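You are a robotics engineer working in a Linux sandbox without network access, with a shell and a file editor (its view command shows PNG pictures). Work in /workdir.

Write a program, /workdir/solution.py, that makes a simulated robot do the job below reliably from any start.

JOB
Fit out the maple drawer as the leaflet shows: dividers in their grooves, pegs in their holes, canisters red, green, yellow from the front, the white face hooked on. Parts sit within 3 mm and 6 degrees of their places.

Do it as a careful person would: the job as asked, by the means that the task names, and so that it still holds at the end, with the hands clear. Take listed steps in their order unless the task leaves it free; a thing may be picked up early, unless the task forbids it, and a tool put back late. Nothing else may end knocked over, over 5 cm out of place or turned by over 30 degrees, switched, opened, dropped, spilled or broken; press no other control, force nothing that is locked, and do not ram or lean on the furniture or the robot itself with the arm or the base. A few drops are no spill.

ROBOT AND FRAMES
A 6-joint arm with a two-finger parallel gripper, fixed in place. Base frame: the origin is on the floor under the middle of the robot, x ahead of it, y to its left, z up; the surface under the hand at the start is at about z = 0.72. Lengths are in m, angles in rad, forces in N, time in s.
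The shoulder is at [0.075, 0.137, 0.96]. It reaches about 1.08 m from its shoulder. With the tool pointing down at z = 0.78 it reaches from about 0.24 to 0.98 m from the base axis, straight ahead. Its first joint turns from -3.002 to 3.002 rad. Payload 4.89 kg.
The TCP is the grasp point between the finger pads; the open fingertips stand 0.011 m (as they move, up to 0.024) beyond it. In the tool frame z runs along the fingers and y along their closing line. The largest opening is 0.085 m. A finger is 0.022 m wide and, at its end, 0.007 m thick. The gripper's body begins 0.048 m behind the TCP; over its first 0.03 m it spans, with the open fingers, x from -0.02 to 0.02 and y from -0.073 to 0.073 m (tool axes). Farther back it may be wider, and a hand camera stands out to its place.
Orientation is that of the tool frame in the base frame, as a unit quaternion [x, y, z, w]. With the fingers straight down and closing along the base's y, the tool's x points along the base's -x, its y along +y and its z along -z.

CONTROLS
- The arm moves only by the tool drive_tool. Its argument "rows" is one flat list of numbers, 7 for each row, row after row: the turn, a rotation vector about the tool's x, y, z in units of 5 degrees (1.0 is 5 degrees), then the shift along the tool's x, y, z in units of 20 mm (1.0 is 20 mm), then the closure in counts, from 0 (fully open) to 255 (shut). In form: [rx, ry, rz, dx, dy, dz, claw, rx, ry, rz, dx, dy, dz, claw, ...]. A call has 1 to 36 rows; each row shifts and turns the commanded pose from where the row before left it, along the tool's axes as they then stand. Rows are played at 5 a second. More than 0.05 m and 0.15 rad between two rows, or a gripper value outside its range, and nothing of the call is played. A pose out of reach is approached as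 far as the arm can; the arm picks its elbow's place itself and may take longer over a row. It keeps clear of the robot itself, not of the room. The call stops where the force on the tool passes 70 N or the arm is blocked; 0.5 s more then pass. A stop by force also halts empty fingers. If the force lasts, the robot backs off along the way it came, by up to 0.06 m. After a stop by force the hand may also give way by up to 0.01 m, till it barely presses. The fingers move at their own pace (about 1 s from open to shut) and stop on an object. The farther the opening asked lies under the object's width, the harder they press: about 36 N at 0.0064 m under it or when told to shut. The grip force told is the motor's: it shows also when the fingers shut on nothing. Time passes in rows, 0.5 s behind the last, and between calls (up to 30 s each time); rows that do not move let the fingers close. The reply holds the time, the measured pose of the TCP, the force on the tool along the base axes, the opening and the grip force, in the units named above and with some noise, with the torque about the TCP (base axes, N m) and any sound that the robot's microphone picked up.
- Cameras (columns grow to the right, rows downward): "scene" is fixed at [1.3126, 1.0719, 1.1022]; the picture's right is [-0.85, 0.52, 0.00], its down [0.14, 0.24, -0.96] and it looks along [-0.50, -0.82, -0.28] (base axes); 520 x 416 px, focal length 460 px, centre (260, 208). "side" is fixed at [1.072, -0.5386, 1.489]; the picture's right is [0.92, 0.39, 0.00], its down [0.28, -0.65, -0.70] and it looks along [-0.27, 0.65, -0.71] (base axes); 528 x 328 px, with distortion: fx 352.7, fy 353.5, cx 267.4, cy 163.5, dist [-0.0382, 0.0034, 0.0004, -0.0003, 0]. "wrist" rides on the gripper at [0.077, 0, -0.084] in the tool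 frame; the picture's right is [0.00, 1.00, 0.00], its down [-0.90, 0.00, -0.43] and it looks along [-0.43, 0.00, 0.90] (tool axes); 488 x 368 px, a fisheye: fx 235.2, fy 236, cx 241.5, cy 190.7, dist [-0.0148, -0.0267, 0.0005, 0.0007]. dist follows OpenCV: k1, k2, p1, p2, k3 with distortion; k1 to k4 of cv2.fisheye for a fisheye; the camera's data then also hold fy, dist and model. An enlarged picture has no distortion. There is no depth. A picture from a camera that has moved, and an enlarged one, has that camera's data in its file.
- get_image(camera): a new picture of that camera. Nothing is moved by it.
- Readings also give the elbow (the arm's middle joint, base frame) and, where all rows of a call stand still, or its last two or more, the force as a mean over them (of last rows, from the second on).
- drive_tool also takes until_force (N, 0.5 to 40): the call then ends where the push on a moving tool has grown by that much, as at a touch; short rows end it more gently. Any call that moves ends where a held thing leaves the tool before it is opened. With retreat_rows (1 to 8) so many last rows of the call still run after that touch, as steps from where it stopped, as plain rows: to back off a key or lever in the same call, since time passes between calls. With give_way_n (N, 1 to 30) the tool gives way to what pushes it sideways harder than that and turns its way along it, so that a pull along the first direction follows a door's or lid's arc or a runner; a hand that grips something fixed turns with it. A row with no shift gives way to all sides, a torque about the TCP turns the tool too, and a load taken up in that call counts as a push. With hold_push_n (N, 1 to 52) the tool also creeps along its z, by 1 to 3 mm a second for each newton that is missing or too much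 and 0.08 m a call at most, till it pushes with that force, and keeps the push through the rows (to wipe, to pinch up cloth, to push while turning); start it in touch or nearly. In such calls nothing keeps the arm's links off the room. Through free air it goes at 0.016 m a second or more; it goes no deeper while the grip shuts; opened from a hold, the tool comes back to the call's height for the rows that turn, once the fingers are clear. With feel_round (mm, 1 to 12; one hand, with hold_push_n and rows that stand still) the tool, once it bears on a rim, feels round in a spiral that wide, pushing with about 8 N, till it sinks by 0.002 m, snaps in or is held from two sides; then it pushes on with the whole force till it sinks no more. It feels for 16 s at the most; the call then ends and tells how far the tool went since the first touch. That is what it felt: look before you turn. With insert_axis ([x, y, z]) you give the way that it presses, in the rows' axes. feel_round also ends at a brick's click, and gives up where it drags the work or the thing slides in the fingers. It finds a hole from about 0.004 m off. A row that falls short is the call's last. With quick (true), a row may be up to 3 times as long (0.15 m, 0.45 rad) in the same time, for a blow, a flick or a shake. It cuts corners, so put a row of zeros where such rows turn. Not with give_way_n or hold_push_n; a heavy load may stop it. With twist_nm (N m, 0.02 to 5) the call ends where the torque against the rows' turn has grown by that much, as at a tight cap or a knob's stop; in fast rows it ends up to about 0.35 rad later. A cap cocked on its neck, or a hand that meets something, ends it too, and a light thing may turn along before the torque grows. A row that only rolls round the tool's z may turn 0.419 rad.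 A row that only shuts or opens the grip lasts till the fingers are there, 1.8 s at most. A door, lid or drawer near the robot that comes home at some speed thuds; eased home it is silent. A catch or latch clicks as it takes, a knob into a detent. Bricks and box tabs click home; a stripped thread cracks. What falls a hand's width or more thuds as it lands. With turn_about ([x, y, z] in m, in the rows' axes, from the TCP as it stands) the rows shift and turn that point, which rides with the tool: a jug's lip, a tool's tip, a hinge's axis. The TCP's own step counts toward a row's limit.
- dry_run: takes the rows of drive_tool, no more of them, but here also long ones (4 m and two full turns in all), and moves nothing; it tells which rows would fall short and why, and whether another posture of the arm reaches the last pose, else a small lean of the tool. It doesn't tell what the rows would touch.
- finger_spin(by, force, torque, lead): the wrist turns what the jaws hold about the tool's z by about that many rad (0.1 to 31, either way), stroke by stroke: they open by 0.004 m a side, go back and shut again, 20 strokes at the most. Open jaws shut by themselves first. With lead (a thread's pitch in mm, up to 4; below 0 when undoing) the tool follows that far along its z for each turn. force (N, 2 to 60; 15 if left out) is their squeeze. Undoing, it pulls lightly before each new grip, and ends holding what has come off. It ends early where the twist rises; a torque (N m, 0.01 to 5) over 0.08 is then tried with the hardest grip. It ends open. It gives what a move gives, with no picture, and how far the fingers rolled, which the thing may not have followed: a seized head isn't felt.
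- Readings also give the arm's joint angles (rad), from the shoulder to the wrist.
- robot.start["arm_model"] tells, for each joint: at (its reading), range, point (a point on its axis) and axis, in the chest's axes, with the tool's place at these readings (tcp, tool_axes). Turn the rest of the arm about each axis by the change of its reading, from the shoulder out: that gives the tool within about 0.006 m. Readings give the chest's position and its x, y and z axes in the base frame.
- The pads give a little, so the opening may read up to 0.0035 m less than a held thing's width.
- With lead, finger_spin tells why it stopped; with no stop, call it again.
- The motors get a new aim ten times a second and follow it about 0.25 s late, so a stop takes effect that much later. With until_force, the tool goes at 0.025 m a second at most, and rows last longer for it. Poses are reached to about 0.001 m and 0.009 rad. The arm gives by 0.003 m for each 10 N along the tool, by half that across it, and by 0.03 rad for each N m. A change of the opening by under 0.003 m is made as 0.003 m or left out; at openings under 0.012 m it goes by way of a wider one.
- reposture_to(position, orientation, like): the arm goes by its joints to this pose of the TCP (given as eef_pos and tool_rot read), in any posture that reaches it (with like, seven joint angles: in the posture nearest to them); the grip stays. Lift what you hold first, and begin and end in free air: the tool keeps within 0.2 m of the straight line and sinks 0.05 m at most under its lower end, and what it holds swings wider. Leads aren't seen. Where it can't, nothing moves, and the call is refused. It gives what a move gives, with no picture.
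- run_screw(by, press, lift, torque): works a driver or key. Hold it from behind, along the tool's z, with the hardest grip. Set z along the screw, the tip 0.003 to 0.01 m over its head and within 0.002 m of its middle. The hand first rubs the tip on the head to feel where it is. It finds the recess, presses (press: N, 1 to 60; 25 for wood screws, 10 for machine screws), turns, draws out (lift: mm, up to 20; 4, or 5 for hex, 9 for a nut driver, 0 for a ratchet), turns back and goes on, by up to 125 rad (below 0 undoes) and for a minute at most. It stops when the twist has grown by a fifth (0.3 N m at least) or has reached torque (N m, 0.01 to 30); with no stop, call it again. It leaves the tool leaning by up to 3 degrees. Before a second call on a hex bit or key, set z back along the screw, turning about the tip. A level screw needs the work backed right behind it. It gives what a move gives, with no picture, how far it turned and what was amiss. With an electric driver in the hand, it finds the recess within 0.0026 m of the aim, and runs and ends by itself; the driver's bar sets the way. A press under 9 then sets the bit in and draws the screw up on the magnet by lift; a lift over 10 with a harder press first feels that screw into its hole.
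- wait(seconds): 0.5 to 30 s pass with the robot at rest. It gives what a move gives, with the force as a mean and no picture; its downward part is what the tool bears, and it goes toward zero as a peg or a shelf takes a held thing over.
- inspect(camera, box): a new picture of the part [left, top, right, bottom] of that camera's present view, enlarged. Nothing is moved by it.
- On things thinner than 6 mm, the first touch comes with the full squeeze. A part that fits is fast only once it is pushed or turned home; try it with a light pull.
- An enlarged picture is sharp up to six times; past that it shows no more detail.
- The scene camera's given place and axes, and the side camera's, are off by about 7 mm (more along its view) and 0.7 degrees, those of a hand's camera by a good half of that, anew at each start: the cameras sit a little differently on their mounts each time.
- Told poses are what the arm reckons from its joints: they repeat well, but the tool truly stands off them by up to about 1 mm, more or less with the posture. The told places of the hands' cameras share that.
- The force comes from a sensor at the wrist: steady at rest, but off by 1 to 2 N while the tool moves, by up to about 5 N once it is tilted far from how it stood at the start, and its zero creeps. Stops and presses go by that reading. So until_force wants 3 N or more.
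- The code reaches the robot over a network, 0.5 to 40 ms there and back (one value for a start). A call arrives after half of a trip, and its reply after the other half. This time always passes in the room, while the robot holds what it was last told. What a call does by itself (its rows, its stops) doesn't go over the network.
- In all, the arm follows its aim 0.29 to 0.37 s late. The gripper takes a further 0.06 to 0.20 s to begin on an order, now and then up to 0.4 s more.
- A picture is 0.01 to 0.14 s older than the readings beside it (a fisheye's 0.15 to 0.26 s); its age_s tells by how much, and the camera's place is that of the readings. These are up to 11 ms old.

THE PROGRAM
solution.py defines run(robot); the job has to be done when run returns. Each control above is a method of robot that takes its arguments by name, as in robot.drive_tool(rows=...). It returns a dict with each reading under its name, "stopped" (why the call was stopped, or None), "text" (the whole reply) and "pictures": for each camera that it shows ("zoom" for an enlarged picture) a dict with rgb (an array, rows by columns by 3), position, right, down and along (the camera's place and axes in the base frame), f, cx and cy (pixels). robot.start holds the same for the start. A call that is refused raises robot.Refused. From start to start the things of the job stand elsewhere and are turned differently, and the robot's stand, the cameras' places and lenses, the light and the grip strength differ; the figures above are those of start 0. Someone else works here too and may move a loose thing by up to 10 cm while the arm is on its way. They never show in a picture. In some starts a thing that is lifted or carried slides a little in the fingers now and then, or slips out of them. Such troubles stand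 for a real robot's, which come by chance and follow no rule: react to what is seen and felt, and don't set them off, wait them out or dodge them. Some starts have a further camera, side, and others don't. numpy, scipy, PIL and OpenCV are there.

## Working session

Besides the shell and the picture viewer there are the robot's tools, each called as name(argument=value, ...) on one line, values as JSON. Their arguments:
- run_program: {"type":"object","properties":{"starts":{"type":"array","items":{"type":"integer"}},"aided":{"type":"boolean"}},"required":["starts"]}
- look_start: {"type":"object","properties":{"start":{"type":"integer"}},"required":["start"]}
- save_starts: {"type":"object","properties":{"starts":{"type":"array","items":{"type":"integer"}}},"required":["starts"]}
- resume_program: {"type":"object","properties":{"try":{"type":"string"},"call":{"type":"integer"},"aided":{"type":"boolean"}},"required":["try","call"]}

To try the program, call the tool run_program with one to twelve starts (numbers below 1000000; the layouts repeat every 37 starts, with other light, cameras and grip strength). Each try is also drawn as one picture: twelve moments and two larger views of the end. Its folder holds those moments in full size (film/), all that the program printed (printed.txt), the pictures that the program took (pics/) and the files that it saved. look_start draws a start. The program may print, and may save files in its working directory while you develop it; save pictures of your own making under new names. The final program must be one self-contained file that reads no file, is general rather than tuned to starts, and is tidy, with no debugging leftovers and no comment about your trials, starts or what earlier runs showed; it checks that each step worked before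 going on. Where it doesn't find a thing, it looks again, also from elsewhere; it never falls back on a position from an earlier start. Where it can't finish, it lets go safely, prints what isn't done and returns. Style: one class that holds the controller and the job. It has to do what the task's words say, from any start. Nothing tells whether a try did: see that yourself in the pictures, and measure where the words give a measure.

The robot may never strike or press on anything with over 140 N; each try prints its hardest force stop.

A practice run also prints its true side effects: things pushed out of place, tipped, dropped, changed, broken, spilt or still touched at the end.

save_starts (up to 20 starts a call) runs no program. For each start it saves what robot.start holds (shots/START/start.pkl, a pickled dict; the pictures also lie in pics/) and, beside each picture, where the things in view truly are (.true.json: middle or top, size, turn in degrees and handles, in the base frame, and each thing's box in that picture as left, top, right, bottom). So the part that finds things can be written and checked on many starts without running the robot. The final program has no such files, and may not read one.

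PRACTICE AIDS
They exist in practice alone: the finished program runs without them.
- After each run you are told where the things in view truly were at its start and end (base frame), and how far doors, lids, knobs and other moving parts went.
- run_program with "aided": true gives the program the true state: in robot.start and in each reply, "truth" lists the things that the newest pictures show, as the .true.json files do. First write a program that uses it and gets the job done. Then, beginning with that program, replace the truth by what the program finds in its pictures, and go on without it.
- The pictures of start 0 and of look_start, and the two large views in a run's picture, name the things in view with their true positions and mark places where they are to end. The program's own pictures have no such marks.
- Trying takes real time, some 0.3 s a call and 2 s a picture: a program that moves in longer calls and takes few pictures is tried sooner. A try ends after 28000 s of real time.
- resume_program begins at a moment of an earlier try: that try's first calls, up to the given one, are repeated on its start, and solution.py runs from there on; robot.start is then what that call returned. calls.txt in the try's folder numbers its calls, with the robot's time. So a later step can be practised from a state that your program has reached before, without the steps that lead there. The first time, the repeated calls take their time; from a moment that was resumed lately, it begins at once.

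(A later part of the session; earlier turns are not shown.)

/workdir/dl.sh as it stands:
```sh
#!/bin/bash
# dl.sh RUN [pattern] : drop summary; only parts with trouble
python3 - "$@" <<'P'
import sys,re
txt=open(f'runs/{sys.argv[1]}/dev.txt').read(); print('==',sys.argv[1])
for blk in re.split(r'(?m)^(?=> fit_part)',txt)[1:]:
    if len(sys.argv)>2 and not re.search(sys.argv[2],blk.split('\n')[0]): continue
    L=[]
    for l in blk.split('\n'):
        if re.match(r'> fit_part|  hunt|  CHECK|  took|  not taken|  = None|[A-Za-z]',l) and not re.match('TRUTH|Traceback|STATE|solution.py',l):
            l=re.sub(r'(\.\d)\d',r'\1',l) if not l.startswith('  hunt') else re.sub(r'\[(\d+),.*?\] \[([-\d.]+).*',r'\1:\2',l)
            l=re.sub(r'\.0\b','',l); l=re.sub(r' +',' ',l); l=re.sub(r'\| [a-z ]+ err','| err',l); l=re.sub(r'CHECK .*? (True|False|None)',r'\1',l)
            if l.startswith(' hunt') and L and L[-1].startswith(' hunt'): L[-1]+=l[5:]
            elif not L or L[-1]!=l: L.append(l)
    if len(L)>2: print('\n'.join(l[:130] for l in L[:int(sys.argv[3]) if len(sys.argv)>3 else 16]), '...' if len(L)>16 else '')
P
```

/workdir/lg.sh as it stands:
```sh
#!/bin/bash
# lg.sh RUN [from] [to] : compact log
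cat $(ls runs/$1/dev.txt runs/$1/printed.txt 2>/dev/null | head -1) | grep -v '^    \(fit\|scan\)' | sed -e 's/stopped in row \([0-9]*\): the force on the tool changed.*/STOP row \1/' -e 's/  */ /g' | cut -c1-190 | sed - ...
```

run_program(starts=[64,66,67,69,70,72,73,38,39,40,41,42])

```text
start 64: the program ran to its end; ended at 506 s after 338 calls; force stops 0; side effects: none; picture: runs/024_start64/film.png
truly, at the start (base frame, m): long notched divider middle [0.805, -0.006, 0.748], turned 86.0 degrees; long plain divider middle [0.808, 0.034, 0.748], turned 86.0 degrees; long plain divider middle [0.803, -0.046, 0.748], turned 86.0 degrees; short notched divider middle [0.797, -0.126, 0.748], turned 86.0 degrees; short notched divider middle [0.8, -0.086, 0.748], turned 86.0 degrees; walnut cup peg middle [0.659, -0.107, 0.759], turned 95.0 degrees; walnut cup peg middle [0.611, -0.111, 0.759], turned 95.0 degrees; walnut cup peg middle [0.654, -0.053, 0.759], turned 95.0 degrees; walnut cup peg middle [0.607, -0.056, 0.759], turned 95.0 degrees; walnut cup peg middle [0.65, 0.002, 0.759], turned 95.0 degrees; walnut cup peg middle [0.602, -0.002, 0.759], turned 95.0 degrees; red canister middle [0.752, 0.684, 0.754], turned 92.0 degrees; green canister middle [0.595, 0.634, 0.754], turned 67.0 degrees; yellow canister middle [0.849, 0.646, 0.754], turned 104.0 degrees; white drawer face middle [0.746, 0.525, 0.771], turned -174.0 degrees; leaflet middle [0.437, 0.232, 0.853], turned 88.0 degrees
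truly, at the end (base frame, m): long notched divider middle [0.765, 0.187, 0.75], turned 90.0 degrees; long plain divider middle [0.766, 0.254, 0.75], turned 90.0 degrees; long plain divider middle [0.765, 0.316, 0.75], turned 90.0 degrees; short notched divider middle [0.799, 0.187, 0.75], turned -180.0 degrees; short notched divider middle [0.731, 0.187, 0.75], turned -180.0 degrees; walnut cup peg middle [0.704, 0.403, 0.763], turned 120.0 degrees; walnut cup peg middle [0.766, 0.348, 0.763], turned 120.0 degrees; walnut cup peg middle [0.704, 0.349, 0.763], turned 120.0 degrees; walnut cup peg middle [0.827, 0.403, 0.763], turned 120.0 degrees; walnut cup peg middle [0.766, 0.402, 0.763], turned 90.0 degrees; walnut cup peg middle [0.828, 0.349, 0.763], turned 120.0 degrees; red canister middle [0.831, 0.285, 0.762], turned 90.0 degrees; green canister middle [0.765, 0.285, 0.762], turned 90.0 degrees; yellow canister middle [0.7, 0.285, 0.762], turned 90.0 degrees; white drawer face middle [0.891, 0.279, 0.768], turned 90.0 degrees; maple drawer box middle [0.765, 0.28, 0.759], turned 90.0 degrees
The drawer is fitted out.

END t506 real 1109 done xxxxxxxxxxxxxxx

start 66: the program ran to its end; ended at 635 s after 399 calls; force stops 0; side effects: none; picture: runs/024_start66/film.png
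truly, at the start (base frame, m): long notched divider middle [0.892, -0.114, 0.748], turned 120.0 degrees; long plain divider middle [0.872, -0.079, 0.748], turned 120.0 degrees; long plain divider middle [0.912, -0.149, 0.748], turned 120.0 degrees; short notched divider middle [0.952, -0.218, 0.748], turned 120.0 degrees; short notched divider middle [0.932, -0.183, 0.748], turned 120.0 degrees; walnut cup peg middle [0.695, -0.236, 0.759], turned 76.0 degrees; walnut cup peg middle [0.648, -0.225, 0.759], turned 76.0 degrees; walnut cup peg middle [0.708, -0.182, 0.759], turned 76.0 degrees; walnut cup peg middle [0.661, -0.171, 0.759], turned 76.0 degrees; walnut cup peg middle [0.721, -0.129, 0.759], turned 76.0 degrees; walnut cup peg middle [0.674, -0.118, 0.759], turned 76.0 degrees; red canister middle [0.774, 0.496, 0.754], turned 85.0 degrees; green canister middle [0.662, 0.516, 0.754], turned -135.0 degrees; yellow canister middle [0.888, 0.55, 0.754], turned 86.0 degrees; white drawer face middle [0.783, 0.407, 0.771], turned 178.0 degrees; peg block middle [0.685, -0.177, 0.728], turned 76.0 degrees
truly, at the end (base frame, m): long notched divider middle [0.814, 0.088, 0.75], turned 90.0 degrees; long plain divider middle [0.814, 0.153, 0.75], turned 90.0 degrees; long plain divider middle [0.815, 0.216, 0.75], turned 90.0 degrees; short notched divider middle [0.848, 0.088, 0.75], turned 180.0 degrees; short notched divider middle [0.78, 0.088, 0.75], turned -180.0 degrees; walnut cup peg middle [0.752, 0.304, 0.763], turned 120.0 degrees; walnut cup peg middle [0.815, 0.249, 0.763], turned 120.0 degrees; walnut cup peg middle [0.752, 0.249, 0.763], turned 74.0 degrees; walnut cup peg middle [0.876, 0.303, 0.763], turned 90.0 degrees; walnut cup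 peg middle [0.814, 0.303, 0.763], turned 90.0 degrees; walnut cup peg middle [0.876, 0.249, 0.763], turned 90.0 degrees; red canister middle [0.88, 0.185, 0.762], turned 90.0 degrees; green canister middle [0.815, 0.186, 0.762], turned -90.0 degrees; yellow canister middle [0.749, 0.185, 0.762], turned 90.0 degrees; white drawer face middle [0.94, 0.18, 0.768], turned 90.0 degrees; maple drawer box middle [0.814, 0.18, 0.759], turned 90.0 degrees
red canister: the red canister slipped out of the fingers
red canister: the red canister slipped out of the fingers
yellow canister: the yellow canister slipped out of the fingers
The drawer is fitted out.

END t635 real 1282 done xxxxxxxxxxxxxxx

start 67: the program ran to its end; ended at 255 s after 154 calls; force stops 0; side effects: none; picture: runs/024_start67/film.png
truly, at the start (base frame, m): long notched divider middle [0.843, -0.039, 0.748], turned 72.0 degrees; long plain divider middle [0.855, -0.001, 0.748], turned 72.0 degrees; long plain divider middle [0.83, -0.077, 0.748], turned 72.0 degrees; short notched divider middle [0.806, -0.153, 0.748], turned 72.0 degrees; short notched divider middle [0.818, -0.115, 0.748], turned 72.0 degrees; walnut cup peg middle [0.588, -0.054, 0.759], turned 97.0 degrees; walnut cup peg middle [0.54, -0.06, 0.759], turned 97.0 degrees; walnut cup peg middle [0.581, 0.0, 0.759], turned 97.0 degrees; walnut cup peg middle [0.534, -0.005, 0.759], turned 97.0 degrees; walnut cup peg middle [0.575, 0.055, 0.759], turned 97.0 degrees; walnut cup peg middle [0.527, 0.049, 0.759], turned 97.0 degrees; red canister middle [0.757, 0.637, 0.754], turned 120.0 degrees; green canister middle [0.596, 0.595, 0.754], turned 107.0 degrees; yellow canister middle [0.856, 0.59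, 0.754], turned -112.0 degrees; white drawer face middle [0.734, 0.475, 0.771], turned -168.0 degrees; leaflet middle [0.418, 0.307, 0.853], turned 89.0 degrees
truly, at the end (base frame, m): long notched divider middle [0.766, 0.137, 0.75], turned 90.0 degrees; long plain divider middle [0.765, 0.204, 0.75], turned 90.0 degrees; long plain divider middle [0.766, 0.266, 0.75], turned 90.0 degrees; short notched divider middle [0.738, -0.034, 0.735], turned -14.0 degrees; short notched divider middle [0.732, 0.137, 0.75], turned -180.0 degrees; walnut cup peg middle [0.588, -0.054, 0.759], turned 97.0 degrees; walnut cup peg middle [0.54, -0.06, 0.759], turned 97.0 degrees; walnut cup peg middle [0.581, 0.0, 0.759], turned 97.0 degrees; walnut cup peg middle [0.534, -0.005, 0.759], turned 97.0 degrees; walnut cup peg middle [0.575, 0.055, 0.759], turned 97.0 degrees; walnut cup peg middle [0.527, 0.049, 0.759], turned 97.0 degrees; red canister middle [0.757, 0.637, 0.754], turned 120.0 degrees; green canister middle [0.596, 0.595, 0.754], turned 107.0 degrees; yellow canister middle [0.856, 0.59, 0.754], turned -112.0 degrees; white drawer face middle [0.734, 0.475, 0.771], turned -168.0 degrees; divider rack middle [0.83, -0.077, 0.73], turned 72.0 degrees
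front short divider: there is no room to grip the front short divider
front short divider: there is no room to grip the front short divider
front short divider: there is no room to grip the front short divider
front short divider: there is no room to grip the front short divider
front short divider: there is no room to grip the front short divider
Not done: front short divider, peg 1, peg 2, peg 3, peg 4, peg 5, peg 6, red canister, green canister, yellow 
END t255 real 555 done xxxx-----------

start 69: the program ran to its end; ended at 458 s after 310 calls; force stops 0; side effects: none; picture: runs/024_start69/film.png
truly, at the start (base frame, m): long notched divider middle [0.823, -0.048, 0.748], turned 82.0 degrees; long plain divider middle [0.828, -0.009, 0.748], turned 82.0 degrees; long plain divider middle [0.817, -0.088, 0.748], turned 82.0 degrees; short notched divider middle [0.807, -0.167, 0.748], turned 82.0 degrees; short notched divider middle [0.812, -0.128, 0.748], turned 82.0 degrees; walnut cup peg middle [0.676, -0.182, 0.759], turned 91.0 degrees; walnut cup peg middle [0.628, -0.182, 0.759], turned 91.0 degrees; walnut cup peg middle [0.675, -0.127, 0.759], turned 91.0 degrees; walnut cup peg middle [0.627, -0.128, 0.759], turned 91.0 degrees; walnut cup peg middle [0.674, -0.072, 0.759], turned 91.0 degrees; walnut cup peg middle [0.626, -0.073, 0.759], turned 91.0 degrees; red canister middle [0.768, 0.597, 0.754], turned -1.0 degrees; green canister middle [0.64, 0.609, 0.754], turned -131.0 degrees; yellow canister middle [0.861, 0.628, 0.754], turned 130.0 degrees; white drawer face middle [0.746, 0.474, 0.771], turned 168.0 degrees; leaflet middle [0.465, 0.144, 0.853], turned 84.0 degrees
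truly, at the end (base frame, m): long notched divider middle [0.765, 0.138, 0.75], turned 90.0 degrees; long plain divider middle [0.766, 0.204, 0.75], turned 90.0 degrees; long plain divider middle [0.766, 0.267, 0.75], turned 90.0 degrees; short notched divider middle [0.799, 0.139, 0.75], turned -180.0 degrees; short notched divider middle [0.731, 0.138, 0.75], turned 180.0 degrees; walnut cup peg middle [0.704, 0.353, 0.763], turned 121.0 degrees; walnut cup peg middle [0.765, 0.299, 0.763], turned 120.0 degrees; walnut cup peg middle [0.704, 0.298, 0.763], turned 121.0 degrees; walnut cup peg middle [0.827, 0.352, 0.763], turned 120.0 degrees; walnut cup peg middle [0.765, 0.353, 0.763], turned 120.0 degrees; walnut cup peg middle [0.828, 0.299, 0.763], turned 120.0 degrees; red canister middle [0.831, 0.235, 0.762], turned -90.0 degrees; green canister middle [0.766, 0.235, 0.762], turned -90.0 degrees; yellow canister middle [0.7, 0.235, 0.762], turned 90.0 degrees; white drawer face middle [0.891, 0.229, 0.768], turned 90.0 degrees; maple drawer box middle [0.765, 0.23, 0.759], turned 90.0 degrees
The drawer is fitted out.

END t458 real 964 done xxxxxxxxxxxxxxx

start 70: the program ran to its end; ended at 431 s after 310 calls; force stops 0; side effects: none; picture: runs/024_start70/film.png
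truly, at the start (base frame, m): long notched divider middle [0.761, -0.112, 0.748], turned 90.0 degrees; long plain divider middle [0.76, -0.072, 0.748], turned 90.0 degrees; long plain divider middle [0.761, -0.152, 0.748], turned 90.0 degrees; short notched divider middle [0.761, -0.232, 0.748], turned 90.0 degrees; short notched divider middle [0.761, -0.192, 0.748], turned 90.0 degrees; walnut cup peg middle [0.55, -0.151, 0.759], turned 95.0 degrees; walnut cup peg middle [0.502, -0.155, 0.759], turned 95.0 degrees; walnut cup peg middle [0.544, -0.096, 0.759], turned 95.0 degrees; walnut cup peg middle [0.497, -0.1, 0.759], turned 95.0 degrees; walnut cup peg middle [0.539, -0.041, 0.759], turned 95.0 degrees; walnut cup peg middle [0.491, -0.046, 0.759], turned 95.0 degrees; red canister middle [0.721, 0.528, 0.754], turned 152.0 degrees; green canister middle [0.589, 0.569, 0.754], turned 67.0 degrees; yellow canister middle [0.854, 0.55, 0.754], turned 77.0 degrees; white drawer face middle [0.708, 0.406, 0.771], turned -175.0 degrees; leaflet middle [0.392, 0.229, 0.853], turned 98.0 degrees
truly, at the end (base frame, m): long notched divider middle [0.715, 0.087, 0.75], turned 90.0 degrees; long plain divider middle [0.716, 0.154, 0.75], turned 90.0 degrees; long plain divider middle [0.716, 0.216, 0.75], turned 90.0 degrees; short notched divider middle [0.749, 0.087, 0.75], turned -180.0 degrees; short notched divider middle [0.681, 0.087, 0.75], turned -180.0 degrees; walnut cup peg middle [0.654, 0.303, 0.763], turned 121.0 degrees; walnut cup peg middle [0.716, 0.249, 0.763], turned 121.0 degrees; walnut cup peg middle [0.654, 0.249, 0.763], turned 121.0 degrees; walnut cup peg middle [0.778, 0.303, 0.763], turned 121.0 degrees; walnut cup peg middle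 [0.716, 0.303, 0.763], turned 121.0 degrees; walnut cup peg middle [0.778, 0.249, 0.763], turned 121.0 degrees; red canister middle [0.783, 0.184, 0.762], turned 90.0 degrees; green canister middle [0.716, 0.185, 0.762], turned 90.0 degrees; yellow canister middle [0.651, 0.185, 0.762], turned 90.0 degrees; white drawer face middle [0.842, 0.179, 0.767], turned 90.0 degrees; maple drawer box middle [0.715, 0.18, 0.759], turned 90.0 degrees
The drawer is fitted out.

END t431 real 996 done xxxxxxxxxxxxxxx

start 72: the program ran to its end; ended at 497 s after 328 calls; force stops 0; side effects: none; picture: runs/024_start72/film.png
truly, at the start (base frame, m): long notched divider middle [0.798, -0.201, 0.748], turned 79.0 degrees; long plain divider middle [0.806, -0.161, 0.748], turned 79.0 degrees; long plain divider middle [0.791, -0.24, 0.748], turned 79.0 degrees; short notched divider middle [0.776, -0.319, 0.748], turned 79.0 degrees; short notched divider middle [0.784, -0.279, 0.748], turned 79.0 degrees; walnut cup peg middle [0.616, -0.29, 0.759], turned 85.0 degrees; walnut cup peg middle [0.568, -0.286, 0.759], turned 85.0 degrees; walnut cup peg middle [0.621, -0.235, 0.759], turned 85.0 degrees; walnut cup peg middle [0.573, -0.231, 0.759], turned 85.0 degrees; walnut cup peg middle [0.626, -0.181, 0.759], turned 85.0 degrees; walnut cup peg middle [0.578, -0.176, 0.759], turned 85.0 degrees; red canister middle [0.717, 0.446, 0.754], turned 103.0 degrees; green canister middle [0.551, 0.454, 0.754], turned -85.0 degrees; yellow canister middle [0.857, 0.458, 0.754], turned 95.0 degrees; white drawer face middle [0.678, 0.34, 0.771], turned 174.0 degrees; leaflet middle [0.421, 0.033, 0.853], turned 87.0 degrees
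truly, at the end (base frame, m): long notched divider middle [0.716, -0.012, 0.75], turned 90.0 degrees; long plain divider middle [0.716, 0.054, 0.75], turned 90.0 degrees; long plain divider middle [0.716, 0.117, 0.75], turned 90.0 degrees; short notched divider middle [0.75, -0.013, 0.75], turned 180.0 degrees; short notched divider middle [0.682, -0.013, 0.75], turned -180.0 degrees; walnut cup peg middle [0.653, 0.204, 0.763], turned 120.0 degrees; walnut cup peg middle [0.716, 0.15, 0.763], turned 120.0 degrees; walnut cup peg middle [0.654, 0.149, 0.763], turned 120.0 degrees; walnut cup peg middle [0.778, 0.203, 0.763], turned 123.0 degrees; walnut cup peg middle [0.716, 0.203, 0.763], turned 120.0 degrees; walnut cup peg middle [0.777, 0.149, 0.763], turned 120.0 degrees; red canister middle [0.782, 0.086, 0.762], turned 90.0 degrees; green canister middle [0.717, 0.086, 0.762], turned -90.0 degrees; yellow canister middle [0.496, -0.237, 0.746], turned -6.0 degrees; white drawer face middle [0.678, 0.34, 0.771], turned 174.0 degrees; peg block middle [0.597, -0.233, 0.728], turned 85.0 degrees
solution.py:1460: UserWarning: Gimbal lock detected. Setting third angle to zero since it is not possible to uniquely determine all angles.
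  return self.take(part, choice, rest)
solution.py:1729: UserWarning: Gimbal lock detected. Setting third angle to zero since it is not possible to uniquely determine all angles.
  self.set_down(part, self.rest)
yellow canister: there is no clear way for the arm
yellow canister: there is no clear way for the arm
yellow canister: there is no clear way for the arm
yellow canister: there is no clear way for the arm
yellow canister: there is no clear way for the arm
Not done: yellow canister, white face

END t497 real 1060 done xxxxxxxxxxxxx--

start 73: the program ran to its end; ended at 666 s after 426 calls; force stops 0; side effects: none; picture: runs/024_start73/film.png
truly, at the start (base frame, m): long notched divider middle [0.894, -0.064, 0.748], turned 65.0 degrees; long plain divider middle [0.91, -0.028, 0.748], turned 65.0 degrees; long plain divider middle [0.877, -0.101, 0.748], turned 65.0 degrees; short notched divider middle [0.844, -0.173, 0.748], turned 65.0 degrees; short notched divider middle [0.86, -0.137, 0.748], turned 65.0 degrees; walnut cup peg middle [0.658, -0.114, 0.759], turned 83.0 degrees; walnut cup peg middle [0.61, -0.108, 0.759], turned 83.0 degrees; walnut cup peg middle [0.665, -0.059, 0.759], turned 83.0 degrees; walnut cup peg middle [0.617, -0.053, 0.759], turned 83.0 degrees; walnut cup peg middle [0.672, -0.005, 0.759], turned 83.0 degrees; walnut cup peg middle [0.624, 0.001, 0.759], turned 83.0 degrees; red canister middle [0.812, 0.622, 0.754], turned 94.0 degrees; green canister middle [0.702, 0.606, 0.754], turned 112.0 degrees; yellow canister middle [0.917, 0.615, 0.754], turned 68.0 degrees; white drawer face middle [0.815, 0.483, 0.771], turned 175.0 degrees; peg block middle [0.641, -0.056, 0.728], turned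 83.0 degrees
truly, at the end (base frame, m): long notched divider middle [0.817, 0.138, 0.75], turned 90.0 degrees; long plain divider middle [0.817, 0.204, 0.75], turned 90.0 degrees; long plain divider middle [0.816, 0.267, 0.75], turned 90.0 degrees; short notched divider middle [0.851, 0.138, 0.75], turned -180.0 degrees; short notched divider middle [0.783, 0.138, 0.75], turned 180.0 degrees; walnut cup peg middle [0.754, 0.353, 0.763], turned 90.0 degrees; walnut cup peg middle [0.816, 0.299, 0.763], turned 90.0 degrees; walnut cup peg middle [0.754, 0.299, 0.763], turned 90.0 degrees; walnut cup peg middle [0.877, 0.353, 0.763], turned 91.0 degrees; walnut cup peg middle [0.816, 0.353, 0.763], turned 90.0 degrees; walnut cup peg middle [0.878, 0.3, 0.763], turned 91.0 degrees; red canister middle [0.883, 0.235, 0.762], turned 91.0 degrees; green canister middle [0.817, 0.236, 0.762], turned 90.0 degrees; yellow canister middle [0.751, 0.235, 0.762], turned 90.0 degrees; white drawer face middle [0.942, 0.231, 0.768], turned 90.0 degrees
front short divider: the front short divider slipped out of the fingers
yellow canister: the yellow canister slipped out of the fingers
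The drawer is fitted out.

END t666 real 1376 done xxxxxxxxxxxxxxx

start 38: the program ran to its end; ended at 508 s after 317 calls; force stops 0; side effects: none; picture: runs/024_start38/film.png
truly, at the start (base frame, m): long notched divider middle [0.855, -0.022, 0.748], turned 91.0 degrees; long plain divider middle [0.855, 0.018, 0.748], turned 91.0 degrees; long plain divider middle [0.856, -0.062, 0.748], turned 91.0 degrees; short notched divider middle [0.858, -0.142, 0.748], turned 91.0 degrees; short notched divider middle [0.857, -0.102, 0.748], turned 91.0 degrees; walnut cup peg middle [0.696, -0.185, 0.759], turned 89.0 degrees; walnut cup peg middle [0.648, -0.184, 0.759], turned 89.0 degrees; walnut cup peg middle [0.696, -0.13, 0.759], turned 89.0 degrees; walnut cup peg middle [0.648, -0.129, 0.759], turned 89.0 degrees; walnut cup peg middle [0.697, -0.075, 0.759], turned 89.0 degrees; walnut cup peg middle [0.649, -0.074, 0.759], turned 89.0 degrees; red canister middle [0.769, 0.64, 0.754], turned 71.0 degrees; green canister middle [0.639, 0.636, 0.754], turned 85.0 degrees; yellow canister middle [0.915, 0.622, 0.754], turned 3.0 degrees; white drawer face middle [0.75, 0.513, 0.771], turned 171.0 degrees; leaflet middle [0.458, 0.15, 0.853], turned 92.0 degrees
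truly, at the end (base frame, m): long notched divider middle [0.765, 0.137, 0.75], turned 90.0 degrees; long plain divider middle [0.765, 0.203, 0.75], turned 90.0 degrees; long plain divider middle [0.765, 0.266, 0.75], turned 90.0 degrees; short notched divider middle [0.798, 0.137, 0.75], turned 180.0 degrees; short notched divider middle [0.73, 0.137, 0.75], turned 180.0 degrees; walnut cup peg middle [0.703, 0.353, 0.763], turned 120.0 degrees; walnut cup peg middle [0.765, 0.298, 0.763], turned 120.0 degrees; walnut cup peg middle [0.703, 0.299, 0.763], turned 120.0 degrees; walnut cup peg middle [0.827, 0.352, 0.763], turned 122.0 degrees; walnut cup peg middle [0.765, 0.353, 0.763], turned 123.0 degrees; walnut cup peg middle [0.827, 0.298, 0.763], turned 120.0 degrees; red canister middle [0.83, 0.235, 0.762], turned 90.0 degrees; green canister middle [0.766, 0.235, 0.762], turned 90.0 degrees; yellow canister middle [0.947, 0.578, 0.754], turned 3.0 degrees; white drawer face middle [0.75, 0.513, 0.771], turned 171.0 degrees
yellow canister: the yellow canister is out of reach
yellow canister: the yellow canister is out of reach
yellow canister: the yellow canister is out of reach
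yellow canister: the yellow canister is out of reach
yellow canister: the yellow canister is out of reach
Not done: yellow canister, white face

END t508 real 1049 done xxxxxxxxxxxxx--

start 39: the program ran to its end; ended at 514 s after 326 calls; force stops 0; side effects: td tin1 is still touched; picture: runs/024_start39/film.png
truly, at the start (base frame, m): long notched divider middle [0.906, -0.167, 0.748], turned 101.0 degrees; long plain divider middle [0.898, -0.128, 0.748], turned 101.0 degrees; long plain divider middle [0.914, -0.206, 0.748], turned 101.0 degrees; short notched divider middle [0.93, -0.284, 0.748], turned 101.0 degrees; short notched divider middle [0.922, -0.245, 0.748], turned 101.0 degrees; walnut cup peg middle [0.744, -0.342, 0.759], turned 77.0 degrees; walnut cup peg middle [0.697, -0.332, 0.759], turned 77.0 degrees; walnut cup peg middle [0.756, -0.289, 0.759], turned 77.0 degrees; walnut cup peg middle [0.709, -0.278, 0.759], turned 77.0 degrees; walnut cup peg middle [0.768, -0.235, 0.759], turned 77.0 degrees; walnut cup peg middle [0.721, -0.225, 0.759], turned 77.0 degrees; red canister middle [0.874, 0.489, 0.754], turned 94.0 degrees; green canister middle [0.777, 0.444, 0.754], turned 111.0 degrees; yellow canister middle [0.964, 0.437, 0.754], turned 104.0 degrees; white drawer face middle [0.831, 0.328, 0.771], turned -173.0 degrees; leaflet middle [0.566, 0.035, 0.853], turned 92.0 degrees
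truly, at the end (base frame, m): long notched divider middle [0.865, -0.013, 0.75], turned 90.0 degrees; long plain divider middle [0.866, 0.054, 0.75], turned 90.0 degrees; long plain divider middle [0.866, 0.116, 0.75], turned 90.0 degrees; short notched divider middle [0.899, -0.013, 0.75], turned -180.0 degrees; short notched divider middle [0.831, -0.013, 0.75], turned -180.0 degrees; walnut cup peg middle [0.804, 0.203, 0.763], turned 120.0 degrees; walnut cup peg middle [0.865, 0.15, 0.763], turned 123.0 degrees; walnut cup peg middle [0.804, 0.15, 0.763], turned 120.0 degrees; walnut cup peg middle [0.927, 0.202, 0.763], turned 121.0 degrees; walnut cup peg middle [0.865, 0.203, 0.763], turned 120.0 degrees; walnut cup peg middle [0.927, 0.149, 0.763], turned 121.0 degrees; red canister middle [0.931, 0.085, 0.762], turned 90.0 degrees; green canister middle [0.529, 0.28, 0.872], turned 107.0 degrees; yellow canister middle [0.964, 0.437, 0.754], turned 104.0 degrees; white drawer face middle [0.828, 0.325, 0.771], turned -170.0 degrees; leaflet middle [0.423, -0.004, 0.853], turned 131.0 degrees
green canister: there is no place to leave the green canister
green canister: there is no place to leave the green canister
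green canister: there is no place to leave the green canister
green canister: there is no place to leave the green canister
there is no place to leave the green canister
Not done: green canister, yellow canister, white face

END t514 real 1099 done xxxxxxxxxxxx---

start 40: the program ran to its end; ended at 583 s after 365 calls; force stops 0; side effects: none; picture: runs/024_start40/film.png
truly, at the start (base frame, m): long notched divider middle [0.93, -0.176, 0.748], turned 96.0 degrees; long plain divider middle [0.926, -0.136, 0.748], turned 96.0 degrees; long plain divider middle [0.934, -0.215, 0.748], turned 96.0 degrees; short notched divider middle [0.943, -0.295, 0.748], turned 96.0 degrees; short notched divider middle [0.939, -0.255, 0.748], turned 96.0 degrees; walnut cup peg middle [0.701, -0.285, 0.759], turned 70.0 degrees; walnut cup peg middle [0.656, -0.269, 0.759], turned 70.0 degrees; walnut cup peg middle [0.72, -0.233, 0.759], turned 70.0 degrees; walnut cup peg middle [0.675, -0.217, 0.759], turned 70.0 degrees; walnut cup peg middle [0.739, -0.182, 0.759], turned 70.0 degrees; walnut cup peg middle [0.694, -0.165, 0.759], turned 70.0 degrees; red canister middle [0.867, 0.468, 0.754], turned 79.0 degrees; green canister middle [0.69, 0.49, 0.754], turned 107.0 degrees; yellow canister middle [0.996, 0.458, 0.754], turned -92.0 degrees; white drawer face middle [0.848, 0.316, 0.771], turned 173.0 degrees; white tube bulb middle [0.745, -0.56, 0.775], turned 90.0 degrees
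truly, at the end (base frame, m): long notched divider middle [0.866, -0.013, 0.75], turned 90.0 degrees; long plain divider middle [0.865, 0.054, 0.75], turned 90.0 degrees; long plain divider middle [0.865, 0.116, 0.75], turned 90.0 degrees; short notched divider middle [0.9, -0.013, 0.75], turned 180.0 degrees; short notched divider middle [0.832, -0.013, 0.75], turned 180.0 degrees; walnut cup peg middle [0.804, 0.203, 0.763], turned 90.0 degrees; walnut cup peg middle [0.866, 0.149, 0.763], turned 90.0 degrees; walnut cup peg middle [0.804, 0.149, 0.763], turned 90.0 degrees; walnut cup peg middle [0.927, 0.203, 0.763], turned 90.0 degrees; walnut cup peg middle [0.865, 0.203, 0.763], turned 90.0 degrees; walnut cup peg middle [0.927, 0.149, 0.763], turned 90.0 degrees; red canister middle [0.931, 0.086, 0.762], turned 90.0 degrees; green canister middle [0.866, 0.086, 0.762], turned 90.0 degrees; yellow canister middle [0.8, 0.085, 0.762], turned -90.0 degrees; white drawer face middle [0.991, 0.08, 0.768], turned 90.0 degrees
white face: the white face slipped out of the fingers
The drawer is fitted out.

END t583 real 1197 done xxxxxxxxxxxxxxx

start 41: the program ran to its end; ended at 505 s after 333 calls; force stops 0; side effects: none; picture: runs/024_start41/film.png
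truly, at the start (base frame, m): long notched divider middle [0.807, -0.09, 0.748], turned 79.0 degrees; long plain divider middle [0.815, -0.051, 0.748], turned 79.0 degrees; long plain divider middle [0.8, -0.13, 0.748], turned 79.0 degrees; short notched divider middle [0.785, -0.208, 0.748], turned 79.0 degrees; short notched divider middle [0.792, -0.169, 0.748], turned 79.0 degrees; walnut cup peg middle [0.643, -0.165, 0.759], turned 117.0 degrees; walnut cup peg middle [0.6, -0.187, 0.759], turned 117.0 degrees; walnut cup peg middle [0.618, -0.116, 0.759], turned 117.0 degrees; walnut cup peg middle [0.575, -0.138, 0.759], turned 117.0 degrees; walnut cup peg middle [0.593, -0.067, 0.759], turned 117.0 degrees; walnut cup peg middle [0.55, -0.089, 0.759], turned 117.0 degrees; red canister middle [0.767, 0.571, 0.754], turned 123.0 degrees; green canister middle [0.626, 0.599, 0.754], turned 101.0 degrees; yellow canister middle [0.898, 0.594, 0.754], turned 94.0 degrees; white drawer face middle [0.75, 0.457, 0.771], turned -170.0 degrees; peg block middle [0.597, -0.127, 0.728], turned 117.0 degrees
truly, at the end (base frame, m): long notched divider middle [0.765, 0.087, 0.75], turned 90.0 degrees; long plain divider middle [0.765, 0.152, 0.75], turned 90.0 degrees; long plain divider middle [0.766, 0.215, 0.75], turned 90.0 degrees; short notched divider middle [0.799, 0.086, 0.75], turned -180.0 degrees; short notched divider middle [0.731, 0.086, 0.75], turned 180.0 degrees; walnut cup peg middle [0.704, 0.302, 0.763], turned 150.0 degrees; walnut cup peg middle [0.766, 0.249, 0.763], turned 150.0 degrees; walnut cup peg middle [0.703, 0.248, 0.763], turned 148.0 degrees; walnut cup peg middle [0.828, 0.302, 0.763], turned 150.0 degrees; walnut cup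 peg middle [0.765, 0.302, 0.763], turned 120.0 degrees; walnut cup peg middle [0.827, 0.248, 0.763], turned 150.0 degrees; red canister middle [0.831, 0.184, 0.762], turned 90.0 degrees; green canister middle [0.766, 0.185, 0.762], turned 90.0 degrees; yellow canister middle [0.699, 0.184, 0.762], turned 90.0 degrees; white drawer face middle [0.891, 0.179, 0.767], turned 90.0 degrees; maple drawer box middle [0.765, 0.179, 0.759], turned 90.0 degrees
The drawer is fitted out.

END t505 real 1135 done xxxxxxxxxxxxxxx

start 42: the program ran to its end; ended at 449 s after 303 calls; force stops 0; side effects: none; picture: runs/024_start42/film.png
truly, at the start (base frame, m): long notched divider middle [0.818, -0.219, 0.748], turned 106.0 degrees; long plain divider middle [0.807, -0.18, 0.748], turned 106.0 degrees; long plain divider middle [0.829, -0.257, 0.748], turned 106.0 degrees; short notched divider middle [0.851, -0.334, 0.748], turned 106.0 degrees; short notched divider middle [0.84, -0.296, 0.748], turned 106.0 degrees; walnut cup peg middle [0.669, -0.301, 0.759], turned 96.0 degrees; walnut cup peg middle [0.622, -0.306, 0.759], turned 96.0 degrees; walnut cup peg middle [0.664, -0.246, 0.759], turned 96.0 degrees; walnut cup peg middle [0.616, -0.251, 0.759], turned 96.0 degrees; walnut cup peg middle [0.659, -0.192, 0.759], turned 96.0 degrees; walnut cup peg middle [0.611, -0.196, 0.759], turned 96.0 degrees; red canister middle [0.768, 0.433, 0.754], turned 88.0 degrees; green canister middle [0.637, 0.473, 0.754], turned 150.0 degrees; yellow canister middle [0.897, 0.453, 0.754], turned 151.0 degrees; white drawer face middle [0.728, 0.343, 0.771], turned 174.0 degrees; peg block middle [0.64, -0.249, 0.728], turned 96.0 degrees
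truly, at the end (base frame, m): long notched divider middle [0.766, -0.013, 0.75], turned 90.0 degrees; long plain divider middle [0.766, 0.053, 0.75], turned 90.0 degrees; long plain divider middle [0.766, 0.116, 0.75], turned 90.0 degrees; short notched divider middle [0.8, -0.013, 0.75], turned 180.0 degrees; short notched divider middle [0.732, -0.013, 0.75], turned 180.0 degrees; walnut cup peg middle [0.703, 0.202, 0.763], turned 121.0 degrees; walnut cup peg middle [0.765, 0.149, 0.763], turned 121.0 degrees; walnut cup peg middle [0.704, 0.149, 0.763], turned 121.0 degrees; walnut cup peg middle [0.827, 0.203, 0.763], turned 121.0 degrees; walnut cup peg middle [0.766, 0.203, 0.763], turned 121.0 degrees; walnut cup peg middle [0.827, 0.149, 0.763], turned 121.0 degrees; red canister middle [0.831, 0.085, 0.762], turned 90.0 degrees; green canister middle [0.765, 0.085, 0.762], turned 90.0 degrees; yellow canister middle [0.7, 0.085, 0.762], turned 90.0 degrees; white drawer face middle [0.891, 0.079, 0.768], turned 90.0 degrees; maple drawer box middle [0.765, 0.08, 0.759], turned 90.0 degrees
The drawer is fitted out.

END t449 real 1003 done xxxxxxxxxxxxxxx
```

```bash
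cd /workdir && for r in 67 72 38 39; do ./dl.sh 024_start$r "$( [ $r = 67 ] && echo 'front short' || echo canister)" 30; done
```

```text
== 024_start67
> fit_part front short divider t200
 took cost 3 open 20 slant 0 grip (-22 0 41|0 0 0) rest ()
front short divider: the front short divider slipped out of the fingers
 hunt 139:1.35 147:1.31
front short divider: there is no room to grip the front short divider
Not done: front short divider, peg 1, peg 2, peg 3, peg 4, peg 5, peg 6, red canister, green canister, yellow canister, white face 
== 024_start72
> fit_part yellow canister t423
 took cost 13 open 72 slant 10 grip (-2 0 70.5|0 -10 0) rest ()
yellow canister: the yellow canister slipped out of the fingers
 hunt 303:0.23 311:0.27
 took cost 25 open 82 slant 25 grip (-9.9 17.3 34|-150 0 90) rest (-34 0 32|0 90 0)
yellow canister: there is no clear way for the arm
Not done: yellow canister, white face 
== 024_start38
> fit_part yellow canister t438
 = None q0 (-1 -4.1 -0|-1.6 0 -0)
 not taken cost 38 open 85 slant 43 grip (0 0 59|114 -43 0) rest (0 0 0|0 0 0)
yellow canister: the yellow canister is out of reach
Not done: yellow canister, white face 
== 024_start39
> fit_part red canister t400
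 took cost 18 open 72 slant 10 grip (-2 0 70.5|0 -10 0) rest ()
red canister: the drawer was not where it had been 
> fit_part green canister t430
 = None q0.1 (-1.6 -0.5 -0|-4.4 -0 0)
 not taken cost 0 open 72 slant 0 grip (0 0 68.5|0 0 0) rest ()
 took cost 13 open 72 slant 10 grip (-2 0 70.5|0 -10 0) rest ()
green canister: the green canister slipped out of the fingers
 hunt 305:0.47 313:0.51
 took cost 36 open 66 slant 30 grip (20 0 21.9|0 60 0) rest (0 0 0|0 0 0)
green canister: there is no place to leave the green canister
there is no place to leave the green canister
Not done: green canister, yellow canister, white face 
```

View /workdir/runs/024_start39/film.png

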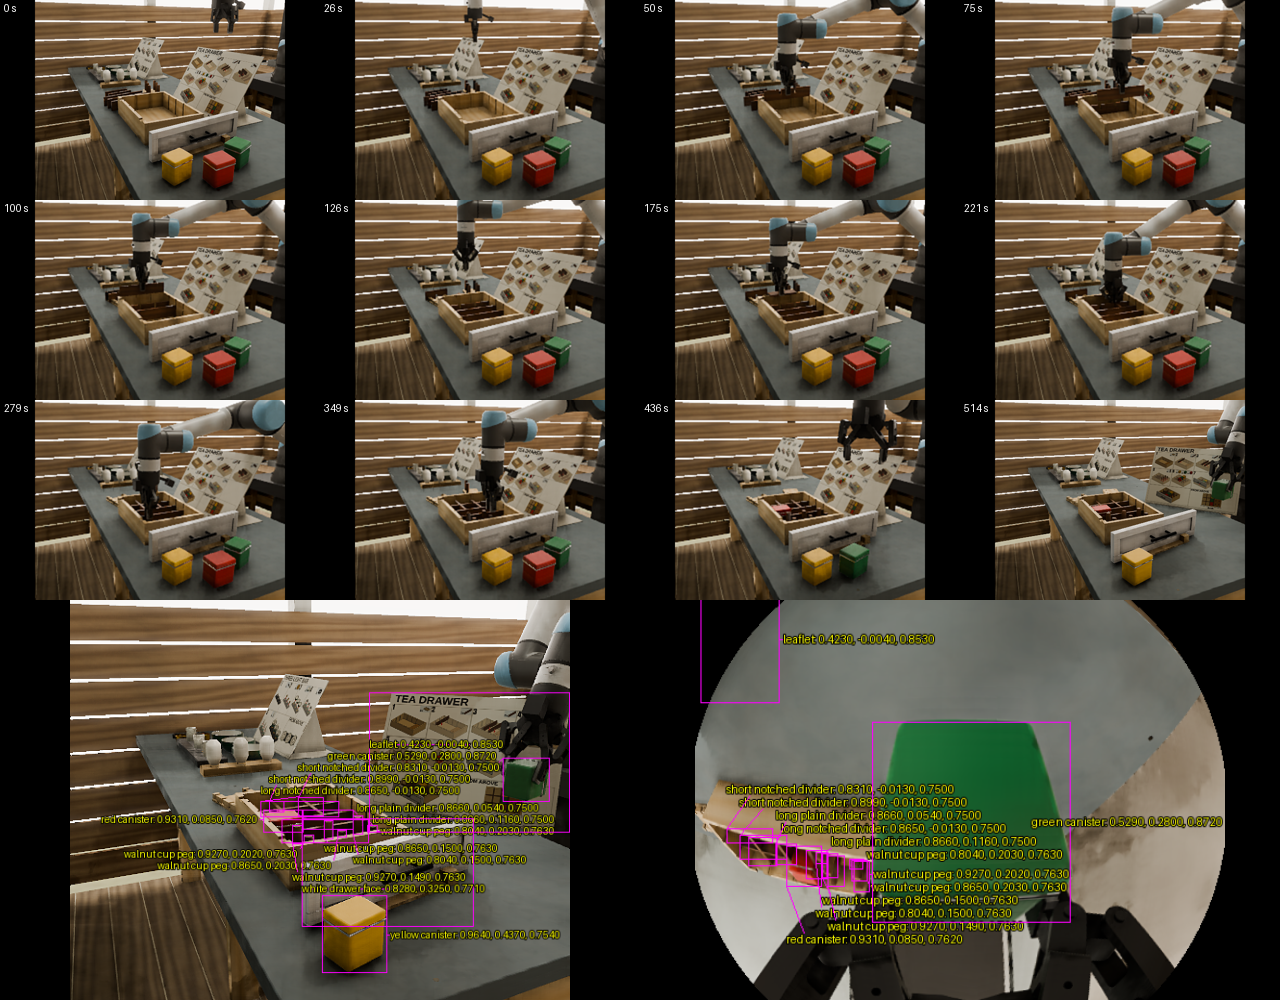

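```bash
cd /workdir && ./lg.sh 024_start39 | awk '/fit_part red/{f=1} f' | head -120
```

```text
> fit_part red canister t400
> take red canister t400
 #269 t402.6 11r [868.3 488.2 837.4] F [-0.42, -0.16, 0.22] T [0.14, -0.03, -0.01] w72.4 
> check_place red canister t403
 = 1.648351878645577 q0.88 (-0.65 -1.15 0.98|-0.64 -0.01 -0.01)
 #271 t403.8 2r [868.6 488.2 822.7] F [-0.4, -0.3, -0.2] T [0.07, -0.07, 0.01] w72.4 
 #272 t405.8 7r until_force=5 [872.3 488.7 792.2] F [-0.2, 0.3, 0.9] T [-0.04, -0.03, 0.01] w72.4 
 #273 t407.9 1r [872.4 488.7 792.3] F [-0.21, 0.08, 0.8] T [0.02, -0.06, 0.01] w52.1 
 #274 t409.3 4r [872.5 488.9 812.2] F [-0.31, -0.45, -1.01] T [0.0, -0.09, -0.02] w52.1 
 took cost 18 open 72 slant 10 grip (-2.08 0.00 70.50|0.00 -10.00 0.00) rest ()
> put_in red canister t409
 #275 t413.6 17r [929.9 84.9 882.9] F [-0.13, -0.05, -0.74] T [0.0, -0.13, 0.0] w52.1 
> sight red canister t414
> search_drawer t414
 #278 t415.2 4r [930. 85. 942.9] F [-0.44, -0.1, -0.31] T [0.03, 0.02, 0.0] w52.1 
 #279 t416.9 5r [ 870.3 80.2 1018.2] F [-0.72, 0.13, -0.87] T [-0.01, -0.05, 0.0] w52.1 
red canister: the drawer was not where it had been
> put_in red canister t417
 #281 t419.2 6r [927.7 85.1 884.2] F [0.47, -0.17, -0.7] T [-0.04, -0.09, 0.03] w52.1 
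> sight red canister t419
 grasp (-3.86 0.77 72.18|-0.00 -11.15 -0.01) drawer (865.84 79.37 720.15|0.10 0.00 0.00) None held (931.50 84.18 811.85|-0.10 0.05 0.14)
 #284 t420.9 4r [927.8 85.1 875.1] F [-0.25, -0.48, -0.55] T [0.12, 0.02, 0.01] w52.1 
 #285 t422.5 5r [927.8 85. 862.9] F [-0.36, -0.14, -0.34] T [0.01, -0.02, 0.01] w52.1 
 #286 t424.6 7r [927.9 85.4 839.1] F [-0.28, 0.2, -0.3] T [0.0, 0.03, 0.0] w52.1 
 #287 t427.4 11r until_force=14 [928.8 85.5 800.8] F [-0.84, 0.12, 5.24] T [0.0, 0.2, 0.02] w52.1 
> let_go red canister t427
 #288 t428.9 1r [928.7 85.5 800.9] F [-0.19, -0.01, 0.24] T [-0.03, 0.01, 0.01] w61.2 
 #289 t430.5 5r [927.2 85. 874.4] F [-0.11, 0.15, 0.6] T [-0.05, 0.01, -0.02] w61.2 
> is_seated red canister t430
> shows_in_place red canister t430
 = True q0.68 (-0.61 0.17 1.11|-0.29 0.00 -0.00)
STATE 290
> fit_part green canister t430
> take green canister t430
 #291 t433.9 13r [776.8 443.9 833.5] F [-0.06, 0.63, 0.15] T [-0.11, -0.11, 0.02] w72.4 
> check_place green canister t434
 = None q0.14 (-1.67 -0.56 -0.00|-4.46 -0.00 0.00)
 not taken cost 0 open 72 slant 0 grip (0.00 0.00 68.50|0.00 0.00 0.00) rest ()
> locate green canister t434
 #293 t436.1 7r [ 819.9 406.9 1017.9] F [-0.53, 0.13, 0.79] T [-0.1, -0.05, 0.02] w85.1 
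> take green canister t436
 #296 t439.7 7r [854.4 449.8 836.1] F [0.25, 0.25, 0.13] T [-0.03, -0.1, -0.03] w72.4 
> check_place green canister t440
 = 0.8407558329708141 q0.84 (-0.31 -0.63 0.46|0.08 -0.01 -0.01)
 #298 t440.8 2r [856.4 450.8 821.6] F [-0.1, 0.0, 1.1] T [0.0, -0.01, 0.01] w72.4 
 #299 t442.9 7r until_force=5 [859.6 451.6 790.7] F [-0.1, -0.8, 0.5] T [0.11, -0.01, 0.04] w72.4 
 #300 t444.9 1r [859.7 451.6 791. ] F [-0.3, -0.31, 0.65] T [0.01, -0.02, 0.01] w52.1 
 #301 t446.4 4r [859.7 451.4 810.1] F [-0.25, -0.08, -1.1] T [0.08, -0.07, -0.01] w52.1 
 took cost 13 open 72 slant 10 grip (-2.08 0.00 70.50|0.00 -10.00 0.00) rest ()
> put_in green canister t446
 #302 t448.2 16r [860.7 345.2 925. ] F [0.4, 0.2, 0.6] T [-0.01, 0.06, 0.0] w24.3 stopped in row 6: the held thing left the tool; the commanded pose is heard: thud
green canister: the green canister slipped out of the fingers
> locate green canister t448
STATE 302
> find_strayed green canister t448
 #303 t449.1 1r [860.7 344.6 924.9] F [0.0, 0.37, 0.3] T [-0.06, -0.04, -0.04] w0.0 
 #304 t452.4 13r [863.8 364.6 955.3] F [0.19, 0.47, 0.63] T [-0.07, 0.0, 0.05] w84.7 
 #306 t455.5 12r [851.3 385.7 957.7] F [0.07, 0.08, 0.95] T [-0.06, 0.0, 0.0] w84.7 
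 #308 t457.0 4r [824.1 393.4 954.9] F [0.0, -0.24, 0.72] T [0.03, 0.02, 0.0] w84.7 
 #310 t460.3 13r [823.2 428.6 953.4] F [-0.51, -0.41, 0.16] T [0.11, -0.04, 0.0] w84.7 
 hunt [305, 307, 309, 311] [0.47, 0.29, 0.19, 0.14] (787.98 419.70 750.73|151.33 88.27 -44.50) 4s
> study green canister t460
 #312 t469.8 23r [754.2 416.7 864.9] F [0.39, 0.36, 0.56] T [-0.09, 0.02, 0.05] w84.7 
 #314 t473.2 13r [804.6 427.3 852.4] F [-0.29, 0.59, 0.38] T [-0.11, -0.04, 0.06] w84.7 
 #316 t475.1 6r [761.3 413.2 864.9] F [0.06, -0.35, 1.39] T [0.09, 0.02, 0.01] w84.7 
 #318 t478.2 12r [758.8 405. 864.8] F [-0.14, 0.25, -0.12] T [0.02, 0.03, 0.0] w84.7 
 hunt [313, 315, 317, 319] [0.51, 0.43, 0.32, 0.22] (787.47 420.49 753.07|108.75 89.70 -88.37) 4s
 flip q0.64 (787.46 420.47 753.13|-78.21 -89.71 95.29)
STATE 319
> rearrange green canister t478
> take green canister t478
 #320 t485.8 12r [752.2 409.1 815.7] F [-0.04, -0.31, 1.91] T [0.04, 0.11, 0.03] w65.9 
> check_place green canister t486
 = 0.5801636804184073 q0.73 (-0.51 -0.06 -0.27|0.01 -0.02 -0.11)
 #322 t486.9 2r [756.5 411.8 800.5] F [-0.2, -0.5, 2.1] T [0.08, 0.1, 0.04] w65.9 
 #323 t488.8 6r until_force=5 [766.4 414.6 771.7] F [-0.1, -0.6, 1.6] T [0.09, 0.12, 0.03] w65.9 
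 #324 t490.6 1r [766.5 414.6 773. ] F [-0.49, -0.34, 2.35] T [0.1, 0.12, 0.03] w52.1 
 #325 t494.3 15r [541.3 283.9 792.8] F [-0.35, -0.42, 0.62] T [0.06, 0.08, 0.0] w52.1 
 took cost 36 open 66 slant 30 grip (20.03 0.00 21.95|0.00 60.00 0.00) rest (0.00 0.00 0.00|0.00 0.00 0.00)
> set_down green canister t494
green canister: there is no place to leave the green canister
> set_down green canister t494
green canister: there is no place to leave the green canister
> set_down green canister t494
green canister: there is no place to leave the green canister
> set_down green canister t494
green canister: there is no place to leave the green canister
> set_down green canister t494
green canister: there is no place to leave the green canister
> set_down green canister t494
green canister: there is no place to leave the green canister
> set_down green canister t494
there is no place to leave the green canister
 #326 t514.0 3r [541.4 283.8 893.3] F [-0.6, -0.6, 0.2] T [0.11, -0.02, -0.02] w52.1 
Not done: green canister, yellow canister, white face
```

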